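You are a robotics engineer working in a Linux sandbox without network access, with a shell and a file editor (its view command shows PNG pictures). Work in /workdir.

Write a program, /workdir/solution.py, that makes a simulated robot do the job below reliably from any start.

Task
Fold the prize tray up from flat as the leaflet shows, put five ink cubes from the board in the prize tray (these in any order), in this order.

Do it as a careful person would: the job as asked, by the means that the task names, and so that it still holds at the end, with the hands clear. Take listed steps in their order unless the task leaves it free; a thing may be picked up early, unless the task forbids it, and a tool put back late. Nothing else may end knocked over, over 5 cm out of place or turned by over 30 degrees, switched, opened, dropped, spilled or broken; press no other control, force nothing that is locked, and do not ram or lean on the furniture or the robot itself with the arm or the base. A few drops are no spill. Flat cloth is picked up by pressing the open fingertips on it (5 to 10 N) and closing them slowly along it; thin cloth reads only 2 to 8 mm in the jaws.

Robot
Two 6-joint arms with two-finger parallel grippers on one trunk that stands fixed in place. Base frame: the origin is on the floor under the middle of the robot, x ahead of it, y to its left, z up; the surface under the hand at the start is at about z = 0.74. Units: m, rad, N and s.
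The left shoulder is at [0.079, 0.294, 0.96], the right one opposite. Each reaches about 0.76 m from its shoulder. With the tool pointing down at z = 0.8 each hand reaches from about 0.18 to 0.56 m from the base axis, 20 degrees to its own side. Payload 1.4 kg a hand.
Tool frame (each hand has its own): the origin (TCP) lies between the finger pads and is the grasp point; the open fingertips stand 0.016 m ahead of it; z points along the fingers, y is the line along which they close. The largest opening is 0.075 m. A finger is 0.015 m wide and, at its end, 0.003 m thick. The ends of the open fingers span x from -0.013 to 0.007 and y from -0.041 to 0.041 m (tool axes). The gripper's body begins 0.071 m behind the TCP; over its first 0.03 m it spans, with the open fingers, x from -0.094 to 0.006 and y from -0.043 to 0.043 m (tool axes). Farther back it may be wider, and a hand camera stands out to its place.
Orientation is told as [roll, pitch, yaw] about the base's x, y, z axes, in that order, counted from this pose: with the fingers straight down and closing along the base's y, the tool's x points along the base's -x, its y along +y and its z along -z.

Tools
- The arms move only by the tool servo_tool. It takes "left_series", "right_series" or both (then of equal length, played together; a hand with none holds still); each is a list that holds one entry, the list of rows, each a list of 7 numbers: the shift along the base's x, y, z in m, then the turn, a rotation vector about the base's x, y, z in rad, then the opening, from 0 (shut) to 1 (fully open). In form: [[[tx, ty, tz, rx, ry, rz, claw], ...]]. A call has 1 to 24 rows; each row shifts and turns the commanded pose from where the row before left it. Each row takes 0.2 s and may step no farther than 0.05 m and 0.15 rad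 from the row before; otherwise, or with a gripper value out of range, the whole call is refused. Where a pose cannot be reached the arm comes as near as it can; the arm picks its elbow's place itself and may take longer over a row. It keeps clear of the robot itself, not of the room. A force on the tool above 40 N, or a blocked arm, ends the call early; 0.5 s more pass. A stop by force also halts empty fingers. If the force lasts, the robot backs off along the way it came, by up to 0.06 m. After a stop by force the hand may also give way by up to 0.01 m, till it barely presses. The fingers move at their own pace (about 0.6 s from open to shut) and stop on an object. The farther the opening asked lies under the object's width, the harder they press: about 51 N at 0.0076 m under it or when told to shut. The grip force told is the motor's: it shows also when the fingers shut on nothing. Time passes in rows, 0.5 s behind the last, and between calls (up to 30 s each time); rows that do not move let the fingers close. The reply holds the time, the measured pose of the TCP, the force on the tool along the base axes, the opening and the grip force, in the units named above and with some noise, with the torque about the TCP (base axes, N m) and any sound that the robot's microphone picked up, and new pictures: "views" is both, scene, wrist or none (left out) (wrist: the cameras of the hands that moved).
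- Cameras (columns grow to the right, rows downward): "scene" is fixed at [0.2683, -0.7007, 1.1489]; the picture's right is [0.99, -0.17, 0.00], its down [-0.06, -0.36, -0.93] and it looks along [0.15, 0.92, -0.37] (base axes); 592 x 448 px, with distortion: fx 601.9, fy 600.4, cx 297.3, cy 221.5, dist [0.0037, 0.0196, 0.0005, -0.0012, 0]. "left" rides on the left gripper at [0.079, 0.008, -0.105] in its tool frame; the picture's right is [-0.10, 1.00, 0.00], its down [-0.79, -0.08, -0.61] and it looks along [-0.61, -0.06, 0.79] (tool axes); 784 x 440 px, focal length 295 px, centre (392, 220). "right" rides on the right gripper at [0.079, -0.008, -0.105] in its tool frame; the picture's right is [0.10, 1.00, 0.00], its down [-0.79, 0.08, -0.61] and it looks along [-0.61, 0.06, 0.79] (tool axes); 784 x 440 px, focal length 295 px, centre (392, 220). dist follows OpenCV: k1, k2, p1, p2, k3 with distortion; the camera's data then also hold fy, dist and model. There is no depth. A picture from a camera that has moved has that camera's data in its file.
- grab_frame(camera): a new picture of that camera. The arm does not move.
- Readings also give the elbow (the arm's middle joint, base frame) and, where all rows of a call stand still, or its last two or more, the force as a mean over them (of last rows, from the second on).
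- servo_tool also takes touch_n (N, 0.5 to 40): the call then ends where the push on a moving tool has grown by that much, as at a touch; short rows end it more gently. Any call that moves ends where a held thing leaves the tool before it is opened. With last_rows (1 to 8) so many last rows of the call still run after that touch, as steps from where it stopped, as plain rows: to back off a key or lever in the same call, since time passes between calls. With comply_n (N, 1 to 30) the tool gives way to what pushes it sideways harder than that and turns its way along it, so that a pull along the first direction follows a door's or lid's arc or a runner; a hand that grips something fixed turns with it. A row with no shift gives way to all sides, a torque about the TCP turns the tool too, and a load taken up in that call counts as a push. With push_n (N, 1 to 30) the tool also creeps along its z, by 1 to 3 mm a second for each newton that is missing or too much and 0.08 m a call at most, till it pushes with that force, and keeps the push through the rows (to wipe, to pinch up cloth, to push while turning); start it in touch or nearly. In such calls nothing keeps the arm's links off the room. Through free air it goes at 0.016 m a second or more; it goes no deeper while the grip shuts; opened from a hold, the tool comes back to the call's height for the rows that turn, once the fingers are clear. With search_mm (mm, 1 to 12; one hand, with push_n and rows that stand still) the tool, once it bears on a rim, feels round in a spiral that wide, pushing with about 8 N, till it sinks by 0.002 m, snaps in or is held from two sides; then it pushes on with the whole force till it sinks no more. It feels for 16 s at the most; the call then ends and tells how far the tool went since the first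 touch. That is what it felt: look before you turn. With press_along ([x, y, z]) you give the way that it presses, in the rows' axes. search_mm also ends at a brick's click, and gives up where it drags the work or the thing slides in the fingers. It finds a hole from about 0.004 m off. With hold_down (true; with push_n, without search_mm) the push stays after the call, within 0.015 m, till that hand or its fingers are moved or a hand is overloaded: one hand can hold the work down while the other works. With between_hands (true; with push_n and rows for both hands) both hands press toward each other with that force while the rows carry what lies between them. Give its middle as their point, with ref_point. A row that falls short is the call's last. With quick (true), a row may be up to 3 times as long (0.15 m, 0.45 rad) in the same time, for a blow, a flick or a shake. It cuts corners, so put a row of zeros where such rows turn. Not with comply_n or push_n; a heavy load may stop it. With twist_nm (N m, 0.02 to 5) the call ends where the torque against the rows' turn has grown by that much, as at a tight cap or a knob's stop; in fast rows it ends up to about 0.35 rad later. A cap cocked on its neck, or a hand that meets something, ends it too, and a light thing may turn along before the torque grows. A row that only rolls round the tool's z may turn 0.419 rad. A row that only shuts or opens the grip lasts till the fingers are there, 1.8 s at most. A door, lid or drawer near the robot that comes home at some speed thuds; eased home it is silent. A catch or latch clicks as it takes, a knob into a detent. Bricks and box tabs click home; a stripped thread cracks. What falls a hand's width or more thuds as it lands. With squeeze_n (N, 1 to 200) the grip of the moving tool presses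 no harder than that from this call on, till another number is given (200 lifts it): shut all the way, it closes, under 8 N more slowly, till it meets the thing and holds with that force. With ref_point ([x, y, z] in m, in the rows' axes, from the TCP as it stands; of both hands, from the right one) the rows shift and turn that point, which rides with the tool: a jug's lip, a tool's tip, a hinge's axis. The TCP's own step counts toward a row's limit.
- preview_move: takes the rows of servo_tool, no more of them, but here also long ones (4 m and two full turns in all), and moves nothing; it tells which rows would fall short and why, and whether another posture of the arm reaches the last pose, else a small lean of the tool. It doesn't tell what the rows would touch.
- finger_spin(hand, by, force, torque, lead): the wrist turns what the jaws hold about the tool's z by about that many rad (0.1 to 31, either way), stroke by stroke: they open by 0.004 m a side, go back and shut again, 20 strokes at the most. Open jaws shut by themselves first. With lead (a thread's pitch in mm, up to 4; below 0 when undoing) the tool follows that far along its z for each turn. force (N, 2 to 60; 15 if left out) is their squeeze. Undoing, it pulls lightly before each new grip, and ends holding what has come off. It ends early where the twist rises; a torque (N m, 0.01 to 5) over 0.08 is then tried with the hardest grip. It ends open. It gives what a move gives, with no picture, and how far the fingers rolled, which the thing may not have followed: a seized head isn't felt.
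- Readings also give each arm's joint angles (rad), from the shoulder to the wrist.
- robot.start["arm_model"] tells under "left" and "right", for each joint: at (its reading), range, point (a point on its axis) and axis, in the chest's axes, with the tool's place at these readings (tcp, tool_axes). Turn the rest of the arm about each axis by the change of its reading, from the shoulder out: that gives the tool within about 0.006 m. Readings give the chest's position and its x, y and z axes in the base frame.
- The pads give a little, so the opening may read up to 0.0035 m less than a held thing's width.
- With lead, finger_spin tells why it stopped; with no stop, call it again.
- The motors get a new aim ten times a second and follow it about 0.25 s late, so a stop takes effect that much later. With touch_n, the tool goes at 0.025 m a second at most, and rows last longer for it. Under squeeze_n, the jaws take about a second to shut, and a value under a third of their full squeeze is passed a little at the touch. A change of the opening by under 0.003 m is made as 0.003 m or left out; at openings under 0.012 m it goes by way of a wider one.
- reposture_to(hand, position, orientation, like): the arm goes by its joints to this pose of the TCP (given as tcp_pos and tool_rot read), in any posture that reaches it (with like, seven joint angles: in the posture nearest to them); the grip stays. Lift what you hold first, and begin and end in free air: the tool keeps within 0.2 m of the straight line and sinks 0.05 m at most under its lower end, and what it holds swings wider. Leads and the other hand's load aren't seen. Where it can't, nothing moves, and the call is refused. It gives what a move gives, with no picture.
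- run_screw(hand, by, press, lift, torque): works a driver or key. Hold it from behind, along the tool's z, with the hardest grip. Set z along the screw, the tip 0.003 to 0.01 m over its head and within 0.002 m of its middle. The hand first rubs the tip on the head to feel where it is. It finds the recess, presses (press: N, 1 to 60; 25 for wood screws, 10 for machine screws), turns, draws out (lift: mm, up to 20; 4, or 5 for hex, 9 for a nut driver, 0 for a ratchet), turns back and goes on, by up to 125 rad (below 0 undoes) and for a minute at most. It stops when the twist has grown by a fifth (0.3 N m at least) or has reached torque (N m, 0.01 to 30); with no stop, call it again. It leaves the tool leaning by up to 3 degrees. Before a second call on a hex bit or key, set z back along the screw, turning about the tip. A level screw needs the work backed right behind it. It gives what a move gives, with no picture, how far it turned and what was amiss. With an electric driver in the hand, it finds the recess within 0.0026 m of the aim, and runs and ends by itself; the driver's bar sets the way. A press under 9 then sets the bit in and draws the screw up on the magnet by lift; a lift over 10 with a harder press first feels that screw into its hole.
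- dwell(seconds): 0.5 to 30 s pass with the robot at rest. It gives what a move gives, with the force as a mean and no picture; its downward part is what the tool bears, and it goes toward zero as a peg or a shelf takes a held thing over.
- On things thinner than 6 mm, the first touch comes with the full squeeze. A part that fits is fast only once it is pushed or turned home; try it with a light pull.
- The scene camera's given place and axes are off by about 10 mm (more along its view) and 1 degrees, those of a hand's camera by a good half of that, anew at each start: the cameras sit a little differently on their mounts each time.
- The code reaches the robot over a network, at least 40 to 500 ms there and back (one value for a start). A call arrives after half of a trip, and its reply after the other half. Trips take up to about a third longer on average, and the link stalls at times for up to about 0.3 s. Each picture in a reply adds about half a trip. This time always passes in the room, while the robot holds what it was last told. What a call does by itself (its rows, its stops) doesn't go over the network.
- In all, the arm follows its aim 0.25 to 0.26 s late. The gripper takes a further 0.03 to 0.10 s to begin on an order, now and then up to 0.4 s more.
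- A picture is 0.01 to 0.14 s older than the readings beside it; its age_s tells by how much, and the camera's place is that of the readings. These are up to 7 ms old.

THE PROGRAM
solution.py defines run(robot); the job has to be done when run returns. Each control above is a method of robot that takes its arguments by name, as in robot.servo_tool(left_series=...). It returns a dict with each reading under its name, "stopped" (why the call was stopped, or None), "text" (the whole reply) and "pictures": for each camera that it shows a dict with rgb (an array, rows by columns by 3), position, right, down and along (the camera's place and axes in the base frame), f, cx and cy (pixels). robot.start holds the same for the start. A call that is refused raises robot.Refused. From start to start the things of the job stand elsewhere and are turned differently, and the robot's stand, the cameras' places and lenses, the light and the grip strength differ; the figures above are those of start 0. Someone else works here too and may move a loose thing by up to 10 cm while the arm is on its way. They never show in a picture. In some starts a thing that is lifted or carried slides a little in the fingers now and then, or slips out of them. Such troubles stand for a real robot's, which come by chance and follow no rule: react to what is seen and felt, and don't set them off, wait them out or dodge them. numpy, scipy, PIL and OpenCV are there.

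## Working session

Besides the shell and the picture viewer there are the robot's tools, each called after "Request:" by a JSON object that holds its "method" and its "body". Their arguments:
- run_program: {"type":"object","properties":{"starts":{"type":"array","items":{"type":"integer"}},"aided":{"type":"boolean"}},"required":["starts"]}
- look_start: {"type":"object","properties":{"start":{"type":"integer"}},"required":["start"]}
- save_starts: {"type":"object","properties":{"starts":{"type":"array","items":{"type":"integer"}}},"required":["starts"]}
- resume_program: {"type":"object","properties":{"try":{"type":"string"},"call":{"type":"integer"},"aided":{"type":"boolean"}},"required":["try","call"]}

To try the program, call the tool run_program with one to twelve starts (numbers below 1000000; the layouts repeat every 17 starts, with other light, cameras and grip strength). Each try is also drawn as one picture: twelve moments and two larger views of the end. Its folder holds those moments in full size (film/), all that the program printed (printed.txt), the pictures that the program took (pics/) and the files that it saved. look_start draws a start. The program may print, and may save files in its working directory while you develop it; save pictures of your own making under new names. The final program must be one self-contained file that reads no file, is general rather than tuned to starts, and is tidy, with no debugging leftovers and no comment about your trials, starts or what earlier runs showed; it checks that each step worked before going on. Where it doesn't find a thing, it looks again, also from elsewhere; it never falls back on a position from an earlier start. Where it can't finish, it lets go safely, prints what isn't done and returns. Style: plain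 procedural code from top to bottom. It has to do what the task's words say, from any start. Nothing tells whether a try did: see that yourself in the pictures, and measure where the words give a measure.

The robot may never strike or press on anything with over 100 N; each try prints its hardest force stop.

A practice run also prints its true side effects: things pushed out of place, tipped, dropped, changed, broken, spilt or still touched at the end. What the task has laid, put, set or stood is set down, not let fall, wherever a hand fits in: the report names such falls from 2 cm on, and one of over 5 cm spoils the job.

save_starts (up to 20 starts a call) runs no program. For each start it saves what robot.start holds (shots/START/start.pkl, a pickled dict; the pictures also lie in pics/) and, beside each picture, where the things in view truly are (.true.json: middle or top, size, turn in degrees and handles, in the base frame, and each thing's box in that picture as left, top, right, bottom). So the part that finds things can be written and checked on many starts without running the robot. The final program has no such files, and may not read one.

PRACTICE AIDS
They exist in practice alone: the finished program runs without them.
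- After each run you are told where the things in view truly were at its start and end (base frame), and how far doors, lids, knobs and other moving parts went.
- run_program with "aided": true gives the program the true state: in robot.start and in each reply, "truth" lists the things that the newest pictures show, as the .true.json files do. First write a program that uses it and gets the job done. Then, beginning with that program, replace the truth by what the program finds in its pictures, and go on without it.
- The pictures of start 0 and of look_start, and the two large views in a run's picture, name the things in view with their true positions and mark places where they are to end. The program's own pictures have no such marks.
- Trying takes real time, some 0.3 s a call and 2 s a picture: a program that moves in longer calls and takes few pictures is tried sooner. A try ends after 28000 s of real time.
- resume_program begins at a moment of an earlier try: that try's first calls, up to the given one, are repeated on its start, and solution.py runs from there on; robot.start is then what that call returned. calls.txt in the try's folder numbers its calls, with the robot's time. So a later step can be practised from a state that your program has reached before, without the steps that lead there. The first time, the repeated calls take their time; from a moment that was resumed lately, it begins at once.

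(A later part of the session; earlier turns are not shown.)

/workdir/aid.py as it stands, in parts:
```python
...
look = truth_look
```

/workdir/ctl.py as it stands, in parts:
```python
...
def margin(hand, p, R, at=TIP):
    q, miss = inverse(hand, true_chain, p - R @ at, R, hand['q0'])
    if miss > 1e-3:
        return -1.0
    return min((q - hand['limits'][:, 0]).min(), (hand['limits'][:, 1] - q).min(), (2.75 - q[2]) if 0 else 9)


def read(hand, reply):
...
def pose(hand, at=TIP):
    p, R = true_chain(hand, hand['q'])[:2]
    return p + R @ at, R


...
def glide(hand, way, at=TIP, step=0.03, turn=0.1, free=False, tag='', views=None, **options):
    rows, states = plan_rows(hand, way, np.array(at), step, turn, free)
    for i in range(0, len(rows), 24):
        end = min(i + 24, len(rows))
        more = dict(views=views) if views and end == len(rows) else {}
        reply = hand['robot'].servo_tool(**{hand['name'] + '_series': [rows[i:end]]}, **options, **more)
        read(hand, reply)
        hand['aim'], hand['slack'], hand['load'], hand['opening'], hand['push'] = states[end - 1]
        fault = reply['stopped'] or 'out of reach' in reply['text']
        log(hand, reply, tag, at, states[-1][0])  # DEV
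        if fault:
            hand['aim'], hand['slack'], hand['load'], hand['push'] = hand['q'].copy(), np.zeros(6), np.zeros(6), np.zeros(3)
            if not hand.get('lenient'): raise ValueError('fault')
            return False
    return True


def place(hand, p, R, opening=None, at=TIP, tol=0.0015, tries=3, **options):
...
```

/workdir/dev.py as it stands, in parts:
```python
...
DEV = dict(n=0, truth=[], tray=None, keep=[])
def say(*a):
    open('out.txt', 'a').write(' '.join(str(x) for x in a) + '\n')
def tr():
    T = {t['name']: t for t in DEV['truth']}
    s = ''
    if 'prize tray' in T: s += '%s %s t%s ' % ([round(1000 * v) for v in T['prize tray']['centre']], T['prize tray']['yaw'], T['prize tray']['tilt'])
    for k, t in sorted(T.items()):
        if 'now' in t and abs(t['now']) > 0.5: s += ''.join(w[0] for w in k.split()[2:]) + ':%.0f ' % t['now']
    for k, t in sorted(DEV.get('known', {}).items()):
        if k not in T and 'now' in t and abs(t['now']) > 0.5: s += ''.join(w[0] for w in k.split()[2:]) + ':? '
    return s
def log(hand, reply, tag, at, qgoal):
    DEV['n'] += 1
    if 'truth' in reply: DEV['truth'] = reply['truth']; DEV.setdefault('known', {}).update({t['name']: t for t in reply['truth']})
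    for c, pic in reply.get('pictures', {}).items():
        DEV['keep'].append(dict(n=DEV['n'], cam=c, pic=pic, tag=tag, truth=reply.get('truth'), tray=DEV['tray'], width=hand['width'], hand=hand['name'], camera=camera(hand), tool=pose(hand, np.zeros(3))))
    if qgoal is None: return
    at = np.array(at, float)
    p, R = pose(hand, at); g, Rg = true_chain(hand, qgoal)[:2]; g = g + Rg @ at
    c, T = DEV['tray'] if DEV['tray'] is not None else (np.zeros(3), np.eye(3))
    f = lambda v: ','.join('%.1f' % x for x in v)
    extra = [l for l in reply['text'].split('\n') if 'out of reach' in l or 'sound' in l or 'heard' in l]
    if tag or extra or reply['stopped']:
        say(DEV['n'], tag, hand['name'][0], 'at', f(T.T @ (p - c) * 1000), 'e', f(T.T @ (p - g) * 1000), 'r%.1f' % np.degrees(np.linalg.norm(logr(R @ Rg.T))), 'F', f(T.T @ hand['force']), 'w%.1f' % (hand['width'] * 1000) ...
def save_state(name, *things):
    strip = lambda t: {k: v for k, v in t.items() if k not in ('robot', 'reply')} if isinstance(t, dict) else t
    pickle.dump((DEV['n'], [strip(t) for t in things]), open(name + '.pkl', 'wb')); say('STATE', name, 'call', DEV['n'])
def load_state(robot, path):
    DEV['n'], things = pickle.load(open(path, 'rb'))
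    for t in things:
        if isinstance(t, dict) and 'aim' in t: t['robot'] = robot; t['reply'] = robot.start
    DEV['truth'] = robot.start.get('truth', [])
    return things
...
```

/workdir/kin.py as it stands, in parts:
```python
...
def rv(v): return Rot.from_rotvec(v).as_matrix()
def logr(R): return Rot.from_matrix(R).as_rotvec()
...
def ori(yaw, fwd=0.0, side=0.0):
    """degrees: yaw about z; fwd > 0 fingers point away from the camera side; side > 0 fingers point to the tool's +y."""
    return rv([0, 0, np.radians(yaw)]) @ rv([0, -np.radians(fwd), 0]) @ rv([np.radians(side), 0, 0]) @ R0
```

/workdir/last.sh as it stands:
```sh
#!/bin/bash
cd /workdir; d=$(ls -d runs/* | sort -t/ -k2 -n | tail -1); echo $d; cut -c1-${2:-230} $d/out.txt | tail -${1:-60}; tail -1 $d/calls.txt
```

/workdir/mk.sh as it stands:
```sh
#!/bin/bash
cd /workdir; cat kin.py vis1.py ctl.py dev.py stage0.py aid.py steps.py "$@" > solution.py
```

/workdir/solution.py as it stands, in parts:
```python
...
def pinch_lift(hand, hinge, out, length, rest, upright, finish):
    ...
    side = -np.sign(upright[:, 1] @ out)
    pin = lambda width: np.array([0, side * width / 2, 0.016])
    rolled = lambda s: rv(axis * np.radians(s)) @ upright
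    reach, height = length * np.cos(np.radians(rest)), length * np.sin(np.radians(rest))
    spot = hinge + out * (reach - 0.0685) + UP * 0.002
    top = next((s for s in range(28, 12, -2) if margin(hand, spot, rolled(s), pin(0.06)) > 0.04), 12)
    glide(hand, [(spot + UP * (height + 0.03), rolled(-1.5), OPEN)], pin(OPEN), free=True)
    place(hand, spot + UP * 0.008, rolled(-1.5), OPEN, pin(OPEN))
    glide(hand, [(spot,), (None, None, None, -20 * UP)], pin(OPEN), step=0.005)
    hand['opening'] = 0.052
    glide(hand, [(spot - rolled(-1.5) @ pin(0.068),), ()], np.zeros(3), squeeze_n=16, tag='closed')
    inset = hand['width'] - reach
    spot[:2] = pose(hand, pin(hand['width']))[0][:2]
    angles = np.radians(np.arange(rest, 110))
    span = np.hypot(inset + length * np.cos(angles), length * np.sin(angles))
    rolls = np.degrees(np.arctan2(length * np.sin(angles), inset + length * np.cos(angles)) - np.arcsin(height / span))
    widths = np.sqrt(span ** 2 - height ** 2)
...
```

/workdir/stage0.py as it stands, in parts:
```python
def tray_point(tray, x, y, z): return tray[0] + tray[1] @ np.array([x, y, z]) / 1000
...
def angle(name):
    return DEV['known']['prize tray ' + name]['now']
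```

```bash
cd /workdir && python3 - <<'EOF'
s = open('ctl.py').read()
s = s.replace("            if not hand.get('lenient'): raise ValueError('fault')\n", "")
open('ctl.py', 'w').write(s)
EOF
cat > steps.py <<'EOF'
UP = np.array([0.0, 0.0, 1.0])
TCP = np.zeros(3)
CARD = 0.0018
WALL_HINGE, WALL = 0.0633, 0.044
END_HINGE, TOP_HINGE, INNER = 0.0958, 0.1423, 0.0452
OPEN = 0.074
sin = lambda a: np.sin(np.radians(a))
cos = lambda a: np.cos(np.radians(a))


def facing(direction):
    """Axes of an upright tool whose camera side is turned away from the direction."""
    return ori(np.degrees(np.arctan2(direction[1], direction[0])))


def pinch_pose(pinch, roll, width):
    """Place and axes of the tool when its inner fingertip stands on the pinch's spot."""
    R = rv(np.cross(pinch['out'], UP) * np.radians(roll)) @ pinch['upright']
    return pinch['spot'] + UP * 0.003 * max(0, sin(roll)) - R @ pin_tip(pinch, width), R


def pin_tip(pinch, width):
    return np.array([0, -np.sign(pinch['upright'][:, 1] @ pinch['out']) * width / 2, 0.016])


def pinch_state(hand, pinch):
    R = pose(hand)[1]
    return np.degrees(logr(R @ pinch['upright'].T) @ np.cross(pinch['out'], UP)), hand['width']


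def plan_pinch(hand, hinge, out, inset, most, sides=(1, -1)):
    """The way round for the hand that can roll farthest about the pinning finger."""
    best = None
    for s in sides:
        pinch = dict(spot=hinge - out * inset + UP * CARD, out=out, upright=facing(s * np.cross(UP, out)), top=-1, hinge=hinge)
        for roll in range(0, most + 1, 2):
            if margin(hand, *pinch_pose(pinch, roll, 0.065), TCP) < 0.07:
                break
            pinch['top'] = roll
        pinch['score'] = pinch['top'] - 12 * np.linalg.norm(logr(pinch['upright'] @ pose(hand)[1].T)) / np.pi
        if best is None or pinch['score'] > best['score']:
            best = pinch
    return best


def land(hand, pinch, roll, press, height=0.06):
    p, R = pinch_pose(pinch, roll, OPEN)
    now = pose(hand, TCP)[0]
    glide(hand, [(np.r_[now[:2], max(now[2], p[2] + height)],), (p + UP * height, R, OPEN)], TCP, free=True, turn=0.14, squeeze_n=200)
    place(hand, p + UP * 0.006, R, OPEN, TCP, tries=2)
    ok = glide(hand, [(p,), (None, None, None, -press * UP)], TCP, step=0.005, tag='land')
    pinch['spot'][:2] = pose(hand, pin_tip(pinch, hand['width']))[0][:2]
    return ok


def leave(hand, pinch, height=0.06):
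    roll, width = pinch_state(hand, pinch)
    hand['opening'] = width
    way = [(*pinch_pose(pinch, roll, width), width, -5 * UP)] + [(*pinch_pose(pinch, roll, w), w) for w in np.arange(OPEN, width, -0.01)[::-1]]
    p, R = pinch_pose(pinch, roll, OPEN)
    glide(hand, way + [(p, R, OPEN, 0 * UP), (p + UP * height, pinch_pose(pinch, roll / 2, OPEN)[1])], TCP, squeeze_n=200, tag='left')


def lift_flap(hand, pinch, length, rest, through):
    """One finger pins the card, the other holds the flap's edge; rolling the hand about the pin bends the flap up."""
    reach, height = length * cos(rest), length * sin(rest)
    if not land(hand, pinch, -2, 20):
        return 0
    inset = (pinch['hinge'] - pinch['spot']) @ pinch['out']
    hand['opening'] = inset + reach - 0.014
    if not glide(hand, [pinch_pose(pinch, -1.5, inset + reach), ()], TCP, squeeze_n=17, tag='closed'):
        return 0
    inset = hand['width'] - reach
    pinch['spot'][:2] = pose(hand, pin_tip(pinch, hand['width']))[0][:2]
    angles = np.arange(rest, 125)
    span = np.hypot(inset + length * cos(angles), length * sin(angles))
    rolls = np.degrees(np.arctan2(length * sin(angles), inset + length * cos(angles)) - np.arcsin(height / span))
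    widths = np.sqrt(span ** 2 - height ** 2)
    top = min(pinch['top'], np.interp(60, angles - rolls, rolls))
    hand['opening'] = np.interp(top, rolls, widths) - 0.012
    glide(hand, [pinch_pose(pinch, r, np.interp(r, rolls, widths)) for r in np.linspace(0, top, int(top / 7) + 2)[1:]], TCP, turn=0.14,
          tag='rolled %d w%.1f' % (top, 1000 * np.interp(top, rolls, widths)))
    return np.interp(top, rolls, angles)


def fold_flap(hand, pinch, peak):
    """With the flap's edge free to slide on the pad, the jaws close and the outer fingertip bends the flap to the peak angle."""
    if not land(hand, pinch, 0, 20):
        return
    inset = (pinch['hinge'] - pinch['spot']) @ pinch['out']
    roll = pinch['top']
    width = (inset * sin(180 - peak) + CARD) / sin(180 - peak + roll)
    start = max(0.05, inset + 0.015)
    way = [(*pinch_pose(pinch, r, w), w) for r, w in zip(np.r_[0, np.linspace(0, roll, 6), roll, roll], np.r_[0.068, np.linspace(0.062, start - 0.004, 6), (start + width) / 2 - 0.002, width])]
    glide(hand, way + [()], TCP, squeeze_n=22, tag='folded %d in%.1f w%.1f' % (peak, inset * 1000, width * 1000))
    say('   roll %.1f' % pinch_state(hand, pinch)[0], 'inset %.1f' % (1000 * (pinch['hinge'] - pose(hand, pin_tip(pinch, hand['width']))[0]) @ pinch['out']))  # DEV


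def raise_wall(hand, tray, side):
    peak = 130
    for _ in range(12):
        rest = max(0, tray['wall'][side])
        if rest > 84:
            return True
        out = side * tray['T'][:, 0]
        hinge = tray['c'] + out * WALL_HINGE
        pinch = plan_pinch(hand, hinge, out, min(0.048, 0.0695 - WALL * cos(rest) - 0.002 * (rest > 5)), 36 if rest < 45 else 26)
        if rest < 45:
            lift_flap(hand, pinch, WALL, rest, False)
        else:
            fold_flap(hand, pinch, peak)
            peak += 10
        leave(hand, pinch)
        look(hand, tray)
        say('== wall', tr())  # DEV
    return False
EOF
cat > e6.py <<'EOF'
def exp(robot):
    L, R, tray = load_state(robot, '/workdir/runs/006_start3/cal.pkl'); DEV['tray'] = tray
    glide(L, [(tray_point(tray, 0, 0, 60), tray[1] @ ori(-90))], free=True, views='both')
    tray = look(L, {})
    raise_wall(L, tray, -1)
    save_state('one', L, R, tray)
    raise_wall(L, tray, 1)
    save_state('up', L, R, tray)
EOF
./mk.sh e6.py
```

```text
(no output)
```

Request:
{"method": "resume_program", "body": {"try": "006_start3", "call": 28, "aided": true}}

```text
start 3: the program ran to its end; ended at 370 s after 199 calls; force stops 2, the hardest at 40 N; side effects: none; picture: runs/030_start3/film.png
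truly, at the start (base frame, m): prize tray middle [0.371, 0.154, 0.741], turned 85.0 degrees; ink cube middle [0.402, -0.154, 0.76], turned 73.0 degrees; prize tray inside top [0.367, 0.154, 0.742], turned 85.0 degrees; ink cube middle [0.308, -0.213, 0.76], turned 74.0 degrees; ink cube middle [0.324, -0.137, 0.76], turned 80.0 degrees; ink cube middle [0.238, -0.158, 0.76], turned 82.0 degrees; ink cube middle [0.386, -0.23, 0.76], turned 81.0 degrees; prize tray left back ear middle [0.276, 0.041, 0.741], turned to 0.0 degrees (shut 90.0, open 0.0); board middle [0.316, -0.175, 0.745], turned 78.0 degrees; prize tray left outer wall middle [0.36, 0.036, 0.741], turned to 0.0 degrees (shut 90.0, open 0.0); prize tray left wall top middle [0.358, 0.012, 0.741], turned to 0.0 degrees (shut 90.0, open 0.0); prize tray left inner wall middle [0.356, -0.012, 0.741], turned to 0.0 degrees (shut 90.0, open 0.0); prize tray back wall middle [0.286, 0.162, 0.741], turned to 0.0 degrees (shut 90.0, open 0.0); leaf-stamped t-shirt middle [0.398, -0.406, 0.77], its own corners (two of the hem, then the upper outer ends) [[0.417, -0.358, 0.742], [0.412, -0.423, 0.741], [0.415, -0.49, 0.741], [0.359, -0.344, 0.741]], the middle of its top edge [0.387, -0.459, 0.767], 21% lying open; prize tray left front ear middle [0.443, 0.026, 0.741], turned to 0.0 degrees (shut 90.0, open 0.0); prize tray front wall middle [0.456, 0.146, 0.741], turned to 0.0 degrees (shut 90.0, open 0.0)
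truly, at the end (base frame, m): prize tray middle [0.354, 0.144, 0.741], turned 84.0 degrees; ink cube middle [0.402, -0.154, 0.76], turned 73.0 degrees; prize tray inside top [0.35, 0.144, 0.742], turned 84.0 degrees; ink cube middle [0.308, -0.213, 0.76], turned 74.0 degrees; ink cube middle [0.324, -0.137, 0.76], turned 80.0 degrees; ink cube middle [0.238, -0.158, 0.76], turned 82.0 degrees; ink cube middle [0.386, -0.23, 0.76], turned 81.0 degrees; prize tray front wall middle [0.42, 0.137, 0.763], turned to 81.7 degrees (shut 90.0, open 0.0); prize tray back wall middle [0.285, 0.151, 0.762], turned to 75.2 degrees (shut 90.0, open 0.0); prize tray right front ear middle [0.433, 0.257, 0.761], turned to -2.4 degrees (shut 90.0, open 0.0); prize tray left front ear middle [0.408, 0.016, 0.761], turned to -2.4 degrees (shut 90.0, open 0.0); prize tray right outer wall middle [0.366, 0.261, 0.741], turned to 0.3 degrees (shut 90.0, open 0.0); prize tray left outer wall middle [0.341, 0.027, 0.741], turned to 0.1 degrees (shut 90.0, open 0.0); prize tray right wall top middle [0.368, 0.285, 0.741], turned to -0.0 degrees (shut 90.0, open 0.0); prize tray left wall top middle [0.339, 0.002, 0.741], turned to -0.1 degrees (shut 90.0, open 0.0); prize tray right back ear middle [0.298, 0.272, 0.761], turned to -0.7 degrees (shut 90.0, open 0.0)
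truly, parts that move: prize tray left back ear turns from 90 (shut) to 0 (open) degrees: 0 at the start, -1.1 to 0.6 on the way, -0.7 at the end; prize tray left outer wall turns from 90 (shut) to 0 (open) degrees: 0 at the start, 0 to 0.8 on the way, 0.1 at the end; prize tray left wall top turns from 90 (shut) to 0 (open) degrees: 0 at the start, -0.1 to 0 on the way, -0.1 at the end; prize tray left inner wall turns from 90 (shut) to 0 (open) degrees: 0 at the start, 0 to 0 on the way, -0 at the end; prize tray back wall turns from 90 (shut) to 0 (open) degrees: 0 at the start, 0 to 137 on the way, 75.2 at the end; prize tray left front ear turns from 90 (shut) to 0 (open) degrees: 0 at the start, -10.6 to 0.3 on the way, -2.4 at the end; prize tray front wall turns from 90 (shut) to 0 (open) degrees: 0 at the start, 0 to 145.9 on the way, 81.7 at the end; prize tray right back ear turns from 90 (shut) to 0 (open) degrees: 0 at the start, -1.1 to 0.3 on the way, -0.7 at the end
```

```bash
cd /workdir && ./last.sh 200 150 | grep -v ' land \| left l' | sed 's/ e [-0-9.,]* r[0-9.]*//; s/\[.*\] [0-9.-]* t0//'
```

```text
runs/030_start3
36 closed l at -73.7,2.2,17.8 F 0.3,0.1,0.7 w65.7 stopped in row 2 (left hand): the force on the tool passed its limit at 40 N (th
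== wall  
44 closed l at -74.1,0.1,16.8 F -3.0,-1.0,22.4 w66.9  |  
45 rolled 36 w60.4 l at -48.8,-0.2,28.6 F -1.6,-0.1,13.7 w47.7  |  bw:1 
== wall  bw:1 
53 closed l at -75.5,2.0,16.5 F -1.4,-2.7,20.2 w64.8  |  bw:1 lbe:1 
54 rolled 36 w59.0 l at -52.5,1.9,28.5 F 3.8,-2.8,13.9 w46.8  |  bw:17 lbe:1 
== wall  bw:17 lbe:1 
62 closed l at -73.5,-0.5,16.9 F -1.2,1.4,20.8 w64.8  |  bw:17 lbe:1 
63 rolled 36 w53.7 l at -53.9,-0.9,28.1 F -4.0,-0.7,13.5 w45.0  |  bw:64 lbe:1 low:1 row:1 
== wall  bw:35 lbe:1 low:1 row:1 
71 closed l at -66.0,-0.6,16.9 F -2.6,-2.5,18.3 w62.4  |  bw:39 lbe:1 
72 rolled 29 w44.7 l at -43.2,-1.5,25.2 F -1.5,0.8,15.6 w37.8  |  bw:100 lbe:1 
== wall  bw:52 lbe:1 
80 folded 130 in39.2 w32.8 l at -32.0,-2.1,23.5 F 4.1,-2.0,15.5 w32.7  |  bw:118 lbe:1 
   roll 27.0 inset 38.6
== wall  bw:63 lbe:1 
88 folded 140 in46.5 w34.7 l at -26.8,-0.4,24.3 F 2.9,-1.7,15.9 w36.3  |  bw:123 
   roll 27.7 inset 45.1
== wall  bw:67 
96 folded 150 in48.3 w31.3 l at -24.6,0.1,23.5 F 3.6,-3.2,15.4 w32.4  |  bw:133 
   roll 27.9 inset 45.5
== wall  bw:72 
104 folded 160 in44.5 w23.7 l at -28.4,0.1,24.0 F -1.9,-0.6,17.6 w34.5  |  bw:125 
   roll 27.7 inset 42.7
== wall  bw:74 lbe:-1 rbe:-1 
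112 folded 170 in47.4 w17.1 l at -22.8,0.7,23.0 F -3.4,-0.6,18.3 w31.5  |  bw:137 lbe:-1 rbe:-1 
   roll 28.7 inset 46.6
== wall  bw:75 lbe:-1 rbe:-1 
120 folded 180 in46.6 w4.1 l at -23.2,0.6,22.8 F -3.3,0.2,19.2 w30.6  |  bw:137 lbe:-1 rbe:-1 
   roll 29.4 inset 45.6
== wall  bw:76 fw:1 
128 folded 190 in48.7 w-24.1 l at -19.8,-0.3,24.9 F 0.3,-2.0,18.0 w37.2  |  bw:127 fw:1 
   roll 32.8 inset 50.5
== wall  bw:77 fw:1 lbe:-1 rbe:-1 
STATE one call 131
135 closed l at 73.2,-1.9,16.6 F 3.2,-0.0,19.5 w67.5  |  bw:77 fw:2 lbe:? rbe:? 
136 rolled 36 w60.6 l at 53.0,-1.9,28.1 F -1.1,0.9,16.7 w47.4  |  bw:77 fw:25 lbe:-1 rbe:? 
== wall  bw:76 fw:25 lbe:-1 rbe:? 
144 closed l at 69.7,-1.1,16.9 F 3.4,0.1,17.3 w65.1  |  bw:76 fw:27 lbe:? rbe:? 
145 rolled 36 w48.9 l at 44.6,-0.6,26.1 F -0.8,-0.1,17.2 w40.2  |  bw:76 fw:96 lbe:-1 rbe:? 
== wall  bw:76 fw:50 rbe:-1 lbe:? 
153 folded 130 in40.9 w34.1 l at 31.5,-0.8,23.8 F -0.3,0.5,20.3 w35.4  |  bw:76 fw:116 lbe:-1 rbe:? 
   roll 26.5 inset 40.5
== wall  bw:76 fw:61 rbe:-1 lbe:? 
161 folded 140 in48.0 w35.7 l at 25.9,-0.0,24.6 F -1.5,2.6,20.1 w38.1  |  bw:76 fw:123 lbe:-1 rbe:? 
   roll 27.1 inset 47.0
== wall  bw:76 fw:66 rbe:-1 lbe:? 
169 folded 150 in50.6 w32.7 l at 21.8,-0.8,23.7 F -0.5,2.6,17.7 w35.1  |  bw:76 fw:135 lbe:-1 rbe:? 
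   roll 27.1 inset 49.8
== wall  bw:76 fw:72 lbe:-1 rbe:? 
176 folded 160 in50.1 w26.3 l at 23.3,-2.6,21.8 F -1.1,3.1,16.1 w26.7  |  bw:76 fw:142 lbe:-1 lfe:-8 rfe:-
   roll 27.9 inset 44.3
== wall  bw:76 fw:79 lbe:-1 rbe:? 
184 folded 170 in50.6 w18.0 l at 20.4,0.7,24.4 F 0.5,2.7,18.5 w38.1  |  bw:76 fw:131 rbe:-1 lbe:? 
   roll 28.1 inset 52.2
== wall  bw:76 fw:79 lfe:-1 rbe:-1 rfe:-1 lbe:? 
192 folded 180 in49.3 w4.1 l at 21.1,-0.3,21.8 F 0.8,3.1,13.4 w23.4  |  bw:76 fw:146 lbe:-1 lfe:-11 rfe:-1
   roll 29.8 inset 44.4
== wall  bw:76 fw:82 lfe:-3 rbe:-1 rfe:-3 lbe:? 
200 folded 190 in50.1 w-25.0 l at 16.7,1.0,23.5 F 4.7,4.7,15.1 w36.9  |  bw:76 fw:131 lbe:-1 lfe:-3 rfe:-3
   roll 31.8 inset 53.8
== wall  bw:76 fw:82 lfe:-2 rbe:-1 rfe:-2 lbe:? 
208 folded 200 in50.7 w-148.6 l at 15.5,1.4,29.4 F -0.5,0.1,0.0 w28.5 stopped in row 12 (left hand): the force on the tool pass
   roll 39.5 inset 48.7
== wall  bw:75 fw:82 lfe:-2 rbe:-1 rfe:-2 row:1 lbe:? 
216 folded 210 in49.9 w332.2 l at 67.9,6.6,21.2 F -9.5,0.7,10.5 w75.0  |  bw:75 fw:81 lfe:-2 rbe:-1 rfe
   roll 5.1 inset 31.3
== wall  bw:75 fw:81 lbe:-1 lfe:-2 rfe:-2 rbe:? 
224 folded 220 in51.7 w129.8 l at 41.8,1.6,30.0 F -4.1,0.3,21.8 w74.4  |  bw:75 fw:82 lfe:-2 rbe:-1 rfe:
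   roll 21.0 inset 50.5
== wall  bw:75 fw:82 lfe:-2 rbe:-1 rfe:-2 lbe:? 
STATE up call 227
227 370.1 s grab_frame
```

```bash
cd /workdir
python3 - <<'EOF'
s = open('steps.py').read()
a = s.index('def fold_flap'); 
s = s[:a] + '''def fold_flap(hand, pinch, peak, radius=0.031):
    """With the flap's edge free to slide on the pad, the jaws close and the outer fingertip bends the flap to the peak angle."""
    if not land(hand, pinch, 0, 22):
        return
    inset = (pinch['hinge'] - pinch['spot']) @ pinch['out']
    way = [(*pinch_pose(pinch, 2, 0.068), 0.068)]
    for angle in np.arange(peak, 79, -12)[::-1]:
        rise = np.degrees(np.arctan2(radius * sin(angle) - CARD * cos(angle), inset + radius * cos(angle) + CARD * sin(angle)))
        roll = min(pinch['top'], rise)
        width = min(0.066, (inset * sin(angle) + CARD) / sin(angle - roll))
        way.append((*pinch_pose(pinch, roll, width), width))
    glide(hand, way + [()], TCP, squeeze_n=25, turn=0.07, tag='folded %d in%.1f w%.1f roll%.1f' % (peak, inset * 1000, width * 1000, roll))
    say('   roll %.1f' % pinch_state(hand, pinch)[0], 'inset %.1f' % (1000 * (pinch['hinge'] - pose(hand, pin_tip(pinch, hand['width']))[0]) @ pinch['out']))  # DEV


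def raise_wall(hand, tray, side):
    peak = 155
    for _ in range(14):
        rest = max(0, tray['wall'][side])
        if rest > 84 or peak > 172:
            return rest > 78
        out = side * tray['T'][:, 0]
        hinge = tray['c'] + out * WALL_HINGE
        pinch = plan_pinch(hand, hinge, out, min(0.058, 0.0695 - WALL * cos(rest) - 0.002 * (rest > 5)), 36)
        if rest < 45:
            lift_flap(hand, pinch, WALL, rest, False)
        elif rest < 65:
            fold_flap(hand, pinch, 140, 0.026)
        else:
            fold_flap(hand, pinch, peak)
            peak += 8
        leave(hand, pinch)
        look(hand, tray)
        say('== wall', tr())  # DEV
    return False


def swung(pinch, turn):
    """The same pinch, turned about the pinning finger."""
    R = rv(UP * np.radians(turn))
    return dict(pinch, out=R @ pinch['out'], upright=R @ pinch['upright'])


def upright_for(hand, spot, direction):
    """Of the two upright tool postures that close along the direction, the one farther from the joint limits."""
    return max((facing(s * np.cross(UP, direction)) for s in (1, -1)), key=lambda R: margin(hand, spot, R))


def turn_ear(hand, tray, side, end):
    """One finger pins the floor; the other swings round from outside and draws the ear in."""
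    u, v = end * tray['T'][:, 1], side * tray['T'][:, 0]
    sense = np.cross(u, v)[2]
    spot = tray['c'] + 0.074 * u + 0.016 * v + UP * CARD
    square = dict(spot=spot, out=u, upright=upright_for(hand, spot, u))
    pinch = swung(square, 60 * sense)
    if land(hand, pinch, 10, 12):
        way = [(*pinch_pose(swung(square, a * sense), 10, w), w) for a, w in ((50, OPEN), (40, OPEN), (30, 0.07), (20, 0.064), (10, 0.054), (2, 0.044), (0, 0.034), (0, 0.024), (0, 0.014))]
        glide(hand, way + [()], TCP, squeeze_n=12, tag='ear turned')
        pinch = square
    leave(hand, pinch)


def crease_ear(hand, tray, side, end, peak):
    """One finger pins the end flap; opening the jaws, the back of the other pushes the ear past square."""
    u, v = end * tray['T'][:, 1], side * tray['T'][:, 0]
    upright = upright_for(hand, tray['c'] + 0.11 * u + 0.03 * v, u)
    straight = upright[:, 0] @ v > 0
    pinch = dict(spot=tray['c'] + 0.143 * u + (0.043 if straight else 0.02) * v + UP * CARD, out=-u, upright=upright)
    if land(hand, pinch, 8, 14, width=0.014):
        glide(hand, [(*pinch_pose(pinch, 8, w), w) for w in np.linspace(0.014, OPEN, 8)[1:]] + [()], TCP, tag='ear creased')
    leave(hand, pinch, width=0.03)


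def fold_ear(hand, tray, side, end):
    for _ in range(4):
        rest = tray['ear'][side, end]
        if rest > 76:
            return True
        if rest < 42:
            turn_ear(hand, tray, side, end)
        else:
            crease_ear(hand, tray, side, end, 155)
        look(hand, tray)
        say('== ear', tr())  # DEV
    return False
'''
s = s.replace('''def land(hand, pinch, roll, press, height=0.06):
    p, R = pinch_pose(pinch, roll, OPEN)''', '''def land(hand, pinch, roll, press, height=0.06, width=OPEN):
    p, R = pinch_pose(pinch, roll, width)''').replace("(p + UP * height, R, OPEN)], TCP, free=True, turn=0.14, squeeze_n=200)\n    place(hand, p + UP * 0.006, R, OPEN,", "(p + UP * height, R, width), ()], TCP, free=True, turn=0.14, squeeze_n=200)\n    place(hand, p + UP * 0.006, R, width,")
a = s.index('def leave'); b = s.index('def lift_flap')
s = s[:a] + '''def leave(hand, pinch, height=0.06, width=OPEN):
    roll, now = pinch_state(hand, pinch)
    hand['opening'] = now
    way = [(*pinch_pose(pinch, roll, now), now, -8 * UP)] + [(*pinch_pose(pinch, roll, w), w) for w in np.linspace(now, width, int(abs(width - now) / 0.01) + 2)[1:]]
    p, R = pinch_pose(pinch, roll, width)
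    glide(hand, way + [(p, R, width, 0 * UP), (p + UP * height, pinch_pose(pinch, roll / 2, width)[1])], TCP, squeeze_n=200)


''' + s[b:]
s = s.replace(", step=0.005, tag='land')", ", step=0.005)")
open('steps.py', 'w').write(s)
s = open('dev.py').read()
s = s.replace("if 'now' in t and abs(t['now']) > 0.5: s += ''.join(w[0] for w in k.split()[2:]) + ':%.0f ' % t['now']", "if 'now' in t and abs(t['now']) > 2.5: s += ''.join(w[0] for w in k.split()[2:]) + ':%.0f ' % t['now']")
s = s.replace("if k not in T and 'now' in t and abs(t['now']) > 0.5", "if k not in T and 'now' in t and abs(t['now']) > 2.5")
s = s.replace("'e', f(T.T @ (p - g) * 1000), 'r%.1f' % np.degrees(np.linalg.norm(logr(R @ Rg.T))), 'F', f(T.T @ hand['force'])", "'e', f(T.T @ (p - g) * 1000), 'F', f(T.T @ hand['force'])").replace("'%.1f' % x for x in v", "'%.0f' % x for x in v")
s = s.replace("s += '%s %s t%s ' % ([round(1000 * v) for v in T['prize tray']['centre']], T['prize tray']['yaw'], T['prize tray']['tilt'])", "s += '%d,%d,%d ' % (*[round(1000 * v) for v in T['prize tray']['centre'][:2]], T['prize tray']['yaw']) + ('t%s ' % T['prize tray']['tilt'] if T['prize tray']['tilt'] else '')")
s = s.replace("reply['stopped'] or '', *extra,", "(reply['stopped'] or '')[:70], *[e[:200] for e in extra],")
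open('dev.py', 'w').write(s)
EOF
cat > e6.py <<'EOF'
def exp(robot):
    L, R, tray = load_state(robot, '/workdir/runs/030_start3/up.pkl')
    glide(L, [(tray['c'] + UP * 0.08, tray['T'] @ ori(-90 if tray['T'][0, 0] > 0 else 90))], free=True, views='both')
    look(L, tray)
    raise_wall(L, tray, -1)
    raise_wall(L, tray, 1)
    save_state('up', L, R, tray)
    for end in (1, -1):
        for side in (-1, 1):
            fold_ear(L, tray, side, end)
    save_state('ears', L, R, tray)
EOF
./mk.sh e6.py
```

```text
(no output)
```

Request:
{"method": "resume_program", "body": {"try": "030_start3", "call": 227, "aided": true}}

```text
start 3: the program ran to its end; ended at 632 s after 160 calls; force stops 5, the hardest at 40 N; side effects: none; picture: runs/031_start3/film.png
truly, at the start (base frame, m): prize tray middle [0.371, 0.154, 0.741], turned 85.0 degrees; ink cube middle [0.402, -0.154, 0.76], turned 73.0 degrees; prize tray inside top [0.367, 0.154, 0.742], turned 85.0 degrees; ink cube middle [0.308, -0.213, 0.76], turned 74.0 degrees; ink cube middle [0.324, -0.137, 0.76], turned 80.0 degrees; ink cube middle [0.238, -0.158, 0.76], turned 82.0 degrees; ink cube middle [0.386, -0.23, 0.76], turned 81.0 degrees; prize tray left back ear middle [0.276, 0.041, 0.741], turned to 0.0 degrees (shut 90.0, open 0.0); board middle [0.316, -0.175, 0.745], turned 78.0 degrees; prize tray left outer wall middle [0.36, 0.036, 0.741], turned to 0.0 degrees (shut 90.0, open 0.0); prize tray left wall top middle [0.358, 0.012, 0.741], turned to 0.0 degrees (shut 90.0, open 0.0); prize tray left inner wall middle [0.356, -0.012, 0.741], turned to 0.0 degrees (shut 90.0, open 0.0); prize tray back wall middle [0.286, 0.162, 0.741], turned to 0.0 degrees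 (shut 90.0, open 0.0); leaf-stamped t-shirt middle [0.398, -0.406, 0.77], its own corners (two of the hem, then the upper outer ends) [[0.417, -0.358, 0.742], [0.412, -0.423, 0.741], [0.415, -0.49, 0.741], [0.359, -0.344, 0.741]], the middle of its top edge [0.387, -0.459, 0.767], 21% lying open; prize tray left front ear middle [0.443, 0.026, 0.741], turned to 0.0 degrees (shut 90.0, open 0.0); prize tray front wall middle [0.456, 0.146, 0.741], turned to 0.0 degrees (shut 90.0, open 0.0)
truly, at the end (base frame, m): prize tray middle [0.239, 0.22, 0.741], turned 112.0 degrees; ink cube middle [0.402, -0.154, 0.76], turned 73.0 degrees; prize tray inside top [0.236, 0.219, 0.742], turned 112.0 degrees; ink cube middle [0.308, -0.213, 0.76], turned 74.0 degrees; ink cube middle [0.324, -0.137, 0.76], turned 80.0 degrees; ink cube middle [0.238, -0.158, 0.76], turned 82.0 degrees; ink cube middle [0.386, -0.23, 0.76], turned 81.0 degrees; prize tray left front ear middle [0.315, 0.145, 0.768], turned to 80.9 degrees (shut 90.0, open 0.0); prize tray left wall top middle [0.292, 0.088, 0.741], turned to 0.2 degrees (shut 90.0, open 0.0); prize tray left outer wall middle [0.283, 0.111, 0.741], turned to -0.1 degrees (shut 90.0, open 0.0); prize tray left inner wall middle [0.301, 0.066, 0.741], turned to 1.1 degrees (shut 90.0, open 0.0); prize tray left back ear middle [0.23, 0.088, 0.763], turned to 18.0 degrees (shut 90.0, open 0.0); prize tray front wall middle [0.303, 0.246, 0.762], turned to 75.4 degrees (shut 90.0, open 0.0); prize tray back wall middle [0.177, 0.196, 0.763], turned to 81.8 degrees (shut 90.0, open 0.0); board middle [0.316, -0.175, 0.745], turned 78.0 degrees; prize tray right front ear middle [0.242, 0.328, 0.768], turned to 77.8 degrees (shut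 90.0, open 0.0)
truly, parts that move: prize tray left back ear turns from 90 (shut) to 0 (open) degrees: 0 at the start, -8.7 to 48.9 on the way, 18 at the end; prize tray left outer wall turns from 90 (shut) to 0 (open) degrees: 0 at the start, -0.2 to 2.1 on the way, -0.1 at the end; prize tray left wall top turns from 90 (shut) to 0 (open) degrees: 0 at the start, -0.8 to 0.2 on the way, 0.2 at the end; prize tray left inner wall turns from 90 (shut) to 0 (open) degrees: 0 at the start, -0.1 to 1.1 on the way, 1.1 at the end; prize tray back wall turns from 90 (shut) to 0 (open) degrees: 0 at the start, 0 to 141.8 on the way, 81.8 at the end; prize tray left front ear turns from 90 (shut) to 0 (open) degrees: 0 at the start, -10.6 to 147.5 on the way, 80.9 at the end; prize tray front wall turns from 90 (shut) to 0 (open) degrees: 0 at the start, 0 to 145.9 on the way, 75.4 at the end; prize tray right back ear turns from 90 (shut) to 0 (open) degrees: 0 at the start, -8.7 to 154.3 on the way, 80.3 at the end
```

```bash
cd /workdir && ./last.sh 200 170
```

```text
runs/031_start3
235 folded 155 in55.3 w31.6 roll27.8 l at -19,-3,24 e -5,-1,-1 F 6,-2,14 w31.8  | 353,144,84 bw:140 fw:82 lbe:-6 rbe:-6 
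   roll 30.1 inset 49.7
== wall 353,144,84 bw:80 fw:82 
243 folded 163 in56.6 w29.6 roll21.4 l at -24,-1,23 e -10,-0,-0 F 5,-3,16 w30.3  | 352,144,84 bw:142 fw:81 lbe:-8 rbe:-8 
   roll 24.5 inset 46.1
== wall 352,144,84 bw:82 fw:81 
250 folded 171 in53.7 w24.3 roll15.9 l at -34,4,21 e -17,2,0 F 4,-1,16 w24.0  | 351,144,84 bw:142 fw:81 lbe:-9 rbe:-9 
   roll 19.9 inset 35.5
== wall 353,144,84 bw:83 fw:81 
258 folded 155 in62.0 w37.7 roll23.0 l at 36,2,18 e 24,1,-8 F 2,-1,1 w69.0 stopped in row 2 (left hand): the force on the tool passed its limit a | 353,145,84 bw:83 fw:81
   roll -1.7 inset 62.1
== wall 352,145,84 bw:83 fw:81 
266 folded 163 in60.5 w33.2 roll19.0 l at 19,1,31 e 6,1,7 F -1,1,1 w45.6 stopped in row 12 (left hand): the force on the tool passed its limit  | 343,147,84 bw:83 fw:114 
   roll 32.0 inset 55.2
== wall 319,149,83 bw:83 fw:82 
273 folded 171 in61.2 w31.6 roll12.1 l at 20,1,30 e 5,1,9 F -1,1,-1 w42.9 stopped in row 12 (left hand): the force on the tool passed its limit  | 298,155,80 bw:83 fw:100
   roll 31.8 inset 53.5
== wall 281,156,79 bw:82 fw:82 
STATE up call 276
281 ear turned l at -14,88,21 e 1,9,2 F 0,2,8 w27.3  | 283,155,79 bw:89 fw:82 rbe:81 
== ear 281,151,79 bw:83 fw:82 rbe:41 
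289 ear turned l at -15,86,21 e 0,9,2 F 1,4,13 w28.5  | 281,154,79 bw:83 fw:82 rbe:86 
== ear 280,150,79 bw:83 fw:81 rbe:44 
297 ear creased l at -42,113,23 e -0,2,0 F 3,0,8 w73.5  | 282,142,83 bw:78 fw:81 rbe:124 
== ear 281,140,83 bw:78 fw:81 rbe:65 
305 ear creased l at -43,109,23 e -0,1,-0 F 2,-0,10 w73.8  | 283,142,84 bw:78 fw:81 rbe:154 
== ear 278,135,85 bw:78 fw:81 rbe:81 
313 ear turned l at 12,81,20 e -2,3,1 F -0,3,10 w19.8  | 278,136,85 bw:78 fw:88 rbe:81 rfe:108 
== ear 275,133,83 bw:78 fw:82 rbe:81 rfe:55 
321 ear creased l at 20,112,23 e -0,2,0 F 3,0,10 w74.4  | 277,132,83 bw:78 fw:80 rbe:81 rfe:142 
== ear 276,127,83 bw:78 fw:79 rbe:81 rfe:74 
328 ear creased l at 17,110,23 e -0,0,0 F 3,-0,10 w74.4  | 277,128,83 bw:78 fw:78 rbe:81 rfe:143 
== ear 276,124,83 bw:78 fw:77 rbe:81 rfe:79 
336 ear turned l at -47,-96,22 e -22,-17,3 F -0,-4,11 w56.4  left hand out of reach, approached as far as the arm can: row 10 (row 10: the arm would meet the robot's body
337  l at -47,-96,22 e -21,13,-62 F -1,-4,11 w55.8  left hand out of reach, approached as far as the arm can: row 1 (row 1: the arm would meet the robot's body; short by 
== ear 239,150,112 bw:82 fw:77 lbe:9 rbe:81 rfe:78 
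344 ear turned l at -26,-101,23 e -10,-22,3 F 0,-3,11 w64.2  left hand out of reach, approached as far as the arm can: row 8 (row 8: the arm would meet the robot's body; 
345  l at -26,-101,23 e -10,8,-61 F 1,-4,11 w64.2  left hand out of reach, approached as far as the arm can: row 1 (row 1: the arm would meet the robot's body; short by 0
== ear 244,159,113 bw:86 fw:77 lbe:32 rbe:81 rfe:? 
352 ear turned l at -13,-97,21 e 2,-19,2 F 0,-5,9 w40.8  left hand out of reach, approached as far as the arm can: row 13 (row 13: the arm would meet the robot's body; sh
353  l at -13,-98,21 e 2,10,-64 F 0,-1,9 w40.2  left hand out of reach, approached as far as the arm can: row 1 (row 1: the arm would meet the robot's body; short by 0.00
== ear 249,179,111 bw:82 fw:77 lbe:49 rbe:81 rfe:78 
360 ear creased l at -40,-108,22 e 0,-1,-1 F 0,-4,11 w74.1  | 248,188,110 bw:82 fw:77 lbe:17 rbe:81 rfe:78 
== ear 245,198,110 bw:82 fw:77 lbe:18 rbe:81 rfe:78 
368 ear turned l at 16,-81,21 e -1,-4,1 F -2,-4,12 w23.7  | 245,197,109 bw:82 fw:86 lbe:18 lfe:113 rbe:81 rfe:78 
== ear 244,202,110 bw:82 fw:82 lbe:18 lfe:55 rfe:78 rbe:? 
376 ear creased l at 22,-108,23 e 1,-0,-0 F 1,-5,10 w73.8  | 245,206,111 bw:82 fw:80 lbe:18 lfe:143 rfe:78 rbe:? 
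== ear 241,213,112 bw:82 fw:78 lbe:18 lfe:75 rfe:78 rbe:? 
384 ear creased l at 22,-109,23 e 0,-1,-0 F 1,-3,10 w73.8  | 242,212,111 bw:82 fw:78 lbe:18 lfe:148 rfe:78 rbe:? 
== ear 239,220,112 bw:82 fw:75 lbe:18 lfe:81 rbe:80 rfe:78 
STATE ears call 387
387 631.9 s grab_frame
```

```bash
cd /workdir
cat >> dev.py <<'EOF'
def resume(robot, path, n):
    L, R, tray = load_state(robot, path); DEV['n'] = n
    for h in (L, R):
        read(h, robot.start); h.update(aim=h['q'].copy(), slack=np.zeros(6), load=np.zeros(6), push=np.zeros(3), opening=h['width'])
    DEV['known'] = {t['name']: t for t in robot.start.get('truth', [])}
    return L, R, tray if isinstance(tray, dict) else {}
EOF
cat >> steps.py <<'EOF'


def end_profile(angles):
    """Outward distance from the floor's hinge and height of the outer wall's top, the inner wall's top and its edge."""
    total = np.cumsum(angles)
    return np.cumsum(np.array([0.0441, 0.0048, 0.0428])[:, None] * np.c_[cos(total), sin(total)], axis=0)


def tuck(hand, tray, end):
    out = end * tray['T'][:, 1]
    hinge = tray['c'] + out * END_HINGE + UP * CARD / 2
    upright = upright_for(hand, hinge + UP * 0.03, out)
    hinge = hinge + upright[:, 0] * 0.01
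    pinch = dict(out=out, upright=upright)
    angles = tray['end'][end]
    total = sum(angles)
    start = end_profile(angles)[1] + 0.03 * np.array([cos(total), sin(total)])
    def finger(s, h, width):
        return hinge + out * s + UP * h - upright @ pin_tip(pinch, width), upright, width
    glide(hand, [(np.r_[pose(hand, TCP)[0][:2], 0.85],), finger(start[0] + 0.008, 0.10, OPEN)], TCP, free=True, squeeze_n=200)
    place(hand, *finger(start[0] + 0.008, start[1] + 0.008, OPEN), TCP, tries=2, tag='over')
    for s, h, w in ((start[0] - 0.008, start[1] - 0.004, OPEN), (-0.012, 0.051, OPEN), (-0.024, 0.045, 0.07), (-0.03, 0.036, 0.064), (-0.029, 0.026, 0.05), (-0.022, 0.018, 0.036), (-0.012, 0.012, 0.02), (-0.006, 0.01, 0)):
        glide(hand, [finger(s, h, w), ()], TCP, step=0.004, tag='tuck', views='both')
    glide(hand, [(None, None, 0.03), (), (pose(hand, TCP)[0] + UP * 0.07,)], TCP, tag='away')


def fold_end(hand, tray, end):
    peak = 148
    for _ in range(16):
        outer, curl = max(0, tray['end'][end][0]), max(0, sum(tray['end'][end][1:]))
        out = end * tray['T'][:, 1]
        if curl < 74 and outer < 10 and peak < 170:
            pinch = plan_pinch(hand, tray['c'] + out * TOP_HINGE, out, min(0.032, 0.0695 - INNER * cos(curl) - 0.002 * (curl > 5)), 28, 0.008)
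            if curl < 45:
                lift_flap(hand, pinch, INNER, curl, False)
            else:
                fold_flap(hand, pinch, peak)
                peak += 8
        elif outer < 44:
            pinch = plan_pinch(hand, tray['c'] + out * END_HINGE, out, 0.068 - end_profile(tray['end'][end])[:, 0].max(), 44, 0.012)
            lift_flap(hand, pinch, 0.048, outer, False)
        else:
            return True
        leave(hand, pinch)
        look(hand, tray)
        say('== end', tr())  # DEV
    return False
EOF
python3 - <<'EOF'
s = open('steps.py').read()
s = s.replace("def plan_pinch(hand, hinge, out, inset, most, sides=(1, -1)):", "def plan_pinch(hand, hinge, out, inset, most, aside=0.0):").replace("for s in sides:", "for s in (1, -1):")
s = s.replace("spot=hinge - out * inset + UP * CARD, out=out, upright=facing(s", "spot=hinge - out * inset + UP * CARD - s * aside * np.cross(UP, out), out=out, upright=facing(s")
s = s.replace("min(0.058, 0.0695", "min(0.047, 0.0695").replace("rest > 84 or peak > 172", "rest > 79 or peak > 165")
open('steps.py', 'w').write(s)
EOF
cat > e6.py <<'EOF'
def exp(robot):
    L, R, tray = resume(robot, '/workdir/runs/031_start3/up.pkl', 331)
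    look(L, tray)
    if fold_end(L, tray, 1 if tray['T'][1, 1] > 0 else -1):
        save_state('end', L, R, tray)
        tuck(L, tray, 1 if tray['T'][1, 1] > 0 else -1)
        look(L, tray); say(tr())
EOF
./mk.sh e6.py
```

```text
(no output)
```

Request:
{"method": "resume_program", "body": {"try": "031_start3", "call": 331, "aided": true}}

```text
start 3: the program ran to its end; ended at 761 s after 136 calls; force stops 4, the hardest at 40 N; side effects: none; picture: runs/032_start3/film.png
truly, at the start (base frame, m): prize tray middle [0.371, 0.154, 0.741], turned 85.0 degrees; ink cube middle [0.402, -0.154, 0.76], turned 73.0 degrees; prize tray inside top [0.367, 0.154, 0.742], turned 85.0 degrees; ink cube middle [0.308, -0.213, 0.76], turned 74.0 degrees; ink cube middle [0.324, -0.137, 0.76], turned 80.0 degrees; ink cube middle [0.238, -0.158, 0.76], turned 82.0 degrees; ink cube middle [0.386, -0.23, 0.76], turned 81.0 degrees; prize tray left back ear middle [0.276, 0.041, 0.741], turned to 0.0 degrees (shut 90.0, open 0.0); board middle [0.316, -0.175, 0.745], turned 78.0 degrees; prize tray left outer wall middle [0.36, 0.036, 0.741], turned to 0.0 degrees (shut 90.0, open 0.0); prize tray left wall top middle [0.358, 0.012, 0.741], turned to 0.0 degrees (shut 90.0, open 0.0); prize tray left inner wall middle [0.356, -0.012, 0.741], turned to 0.0 degrees (shut 90.0, open 0.0); prize tray back wall middle [0.286, 0.162, 0.741], turned to 0.0 degrees (shut 90.0, open 0.0); leaf-stamped t-shirt middle [0.398, -0.406, 0.77], its own corners (two of the hem, then the upper outer ends) [[0.417, -0.358, 0.742], [0.412, -0.423, 0.741], [0.415, -0.49, 0.741], [0.359, -0.344, 0.741]], the middle of its top edge [0.387, -0.459, 0.767], 21%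 lying open; prize tray left front ear middle [0.443, 0.026, 0.741], turned to 0.0 degrees (shut 90.0, open 0.0); prize tray front wall middle [0.456, 0.146, 0.741], turned to 0.0 degrees (shut 90.0, open 0.0)
truly, at the end (base frame, m): prize tray middle [0.305, 0.07, 0.741], turned 89.0 degrees; ink cube middle [0.4, -0.155, 0.76], turned 75.0 degrees; prize tray inside top [0.301, 0.07, 0.742], turned 89.0 degrees; ink cube middle [0.308, -0.217, 0.76], turned 76.0 degrees; ink cube middle [0.322, -0.142, 0.76], turned 82.0 degrees; ink cube middle [0.237, -0.165, 0.76], turned 84.0 degrees; ink cube middle [0.387, -0.231, 0.76], turned 83.0 degrees; prize tray right inner wall middle [0.306, 0.194, 0.794], turned to 67.4 degrees (shut 90.0, open 0.0); prize tray right wall top middle [0.306, 0.2, 0.772], turned to 0.7 degrees (shut 90.0, open 0.0); prize tray right back ear middle [0.266, 0.168, 0.766], turned to 81.3 degrees (shut 90.0, open 0.0); prize tray right outer wall middle [0.306, 0.182, 0.756], turned to 42.0 degrees (shut 90.0, open 0.0); prize tray right front ear middle [0.354, 0.168, 0.771], turned to 78.8 degrees (shut 90.0, open 0.0); prize tray back wall middle [0.237, 0.071, 0.763], turned to 80.4 degrees (shut 90.0, open 0.0); prize tray front wall middle [0.377, 0.069, 0.761], turned to 64.6 degrees (shut 90.0, open 0.0); board middle [0.315, -0.18, 0.745], turned 80.0 degrees; prize tray left outer wall middle [0.303, -0.048, 0.741], turned to 0.0 degrees (shut 90.0, open 0.0)
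truly, parts that move: prize tray left back ear turns from 90 (shut) to 0 (open) degrees: 0 at the start, -8.7 to 0 on the way, -0.9 at the end; prize tray left outer wall turns from 90 (shut) to 0 (open) degrees: 0 at the start, 0 to 0.6 on the way, 0 at the end; prize tray left wall top turns from 90 (shut) to 0 (open) degrees: 0 at the start, -0.1 to 0 on the way, -0.1 at the end; prize tray left inner wall turns from 90 (shut) to 0 (open) degrees: 0 at the start, 0 to 0 on the way, 0 at the end; prize tray back wall turns from 90 (shut) to 0 (open) degrees: 0 at the start, 0 to 141.8 on the way, 80.4 at the end; prize tray left front ear turns from 90 (shut) to 0 (open) degrees: 0 at the start, -2.4 to 0 on the way, -2.4 at the end; prize tray front wall turns from 90 (shut) to 0 (open) degrees: 0 at the start, 0 to 113.5 on the way, 64.6 at the end; prize tray right front ear turns from 90 (shut) to 0 (open) degrees: -2.4 at the start, -2.4 to 143.4 on the way, 78.8 at the end
```

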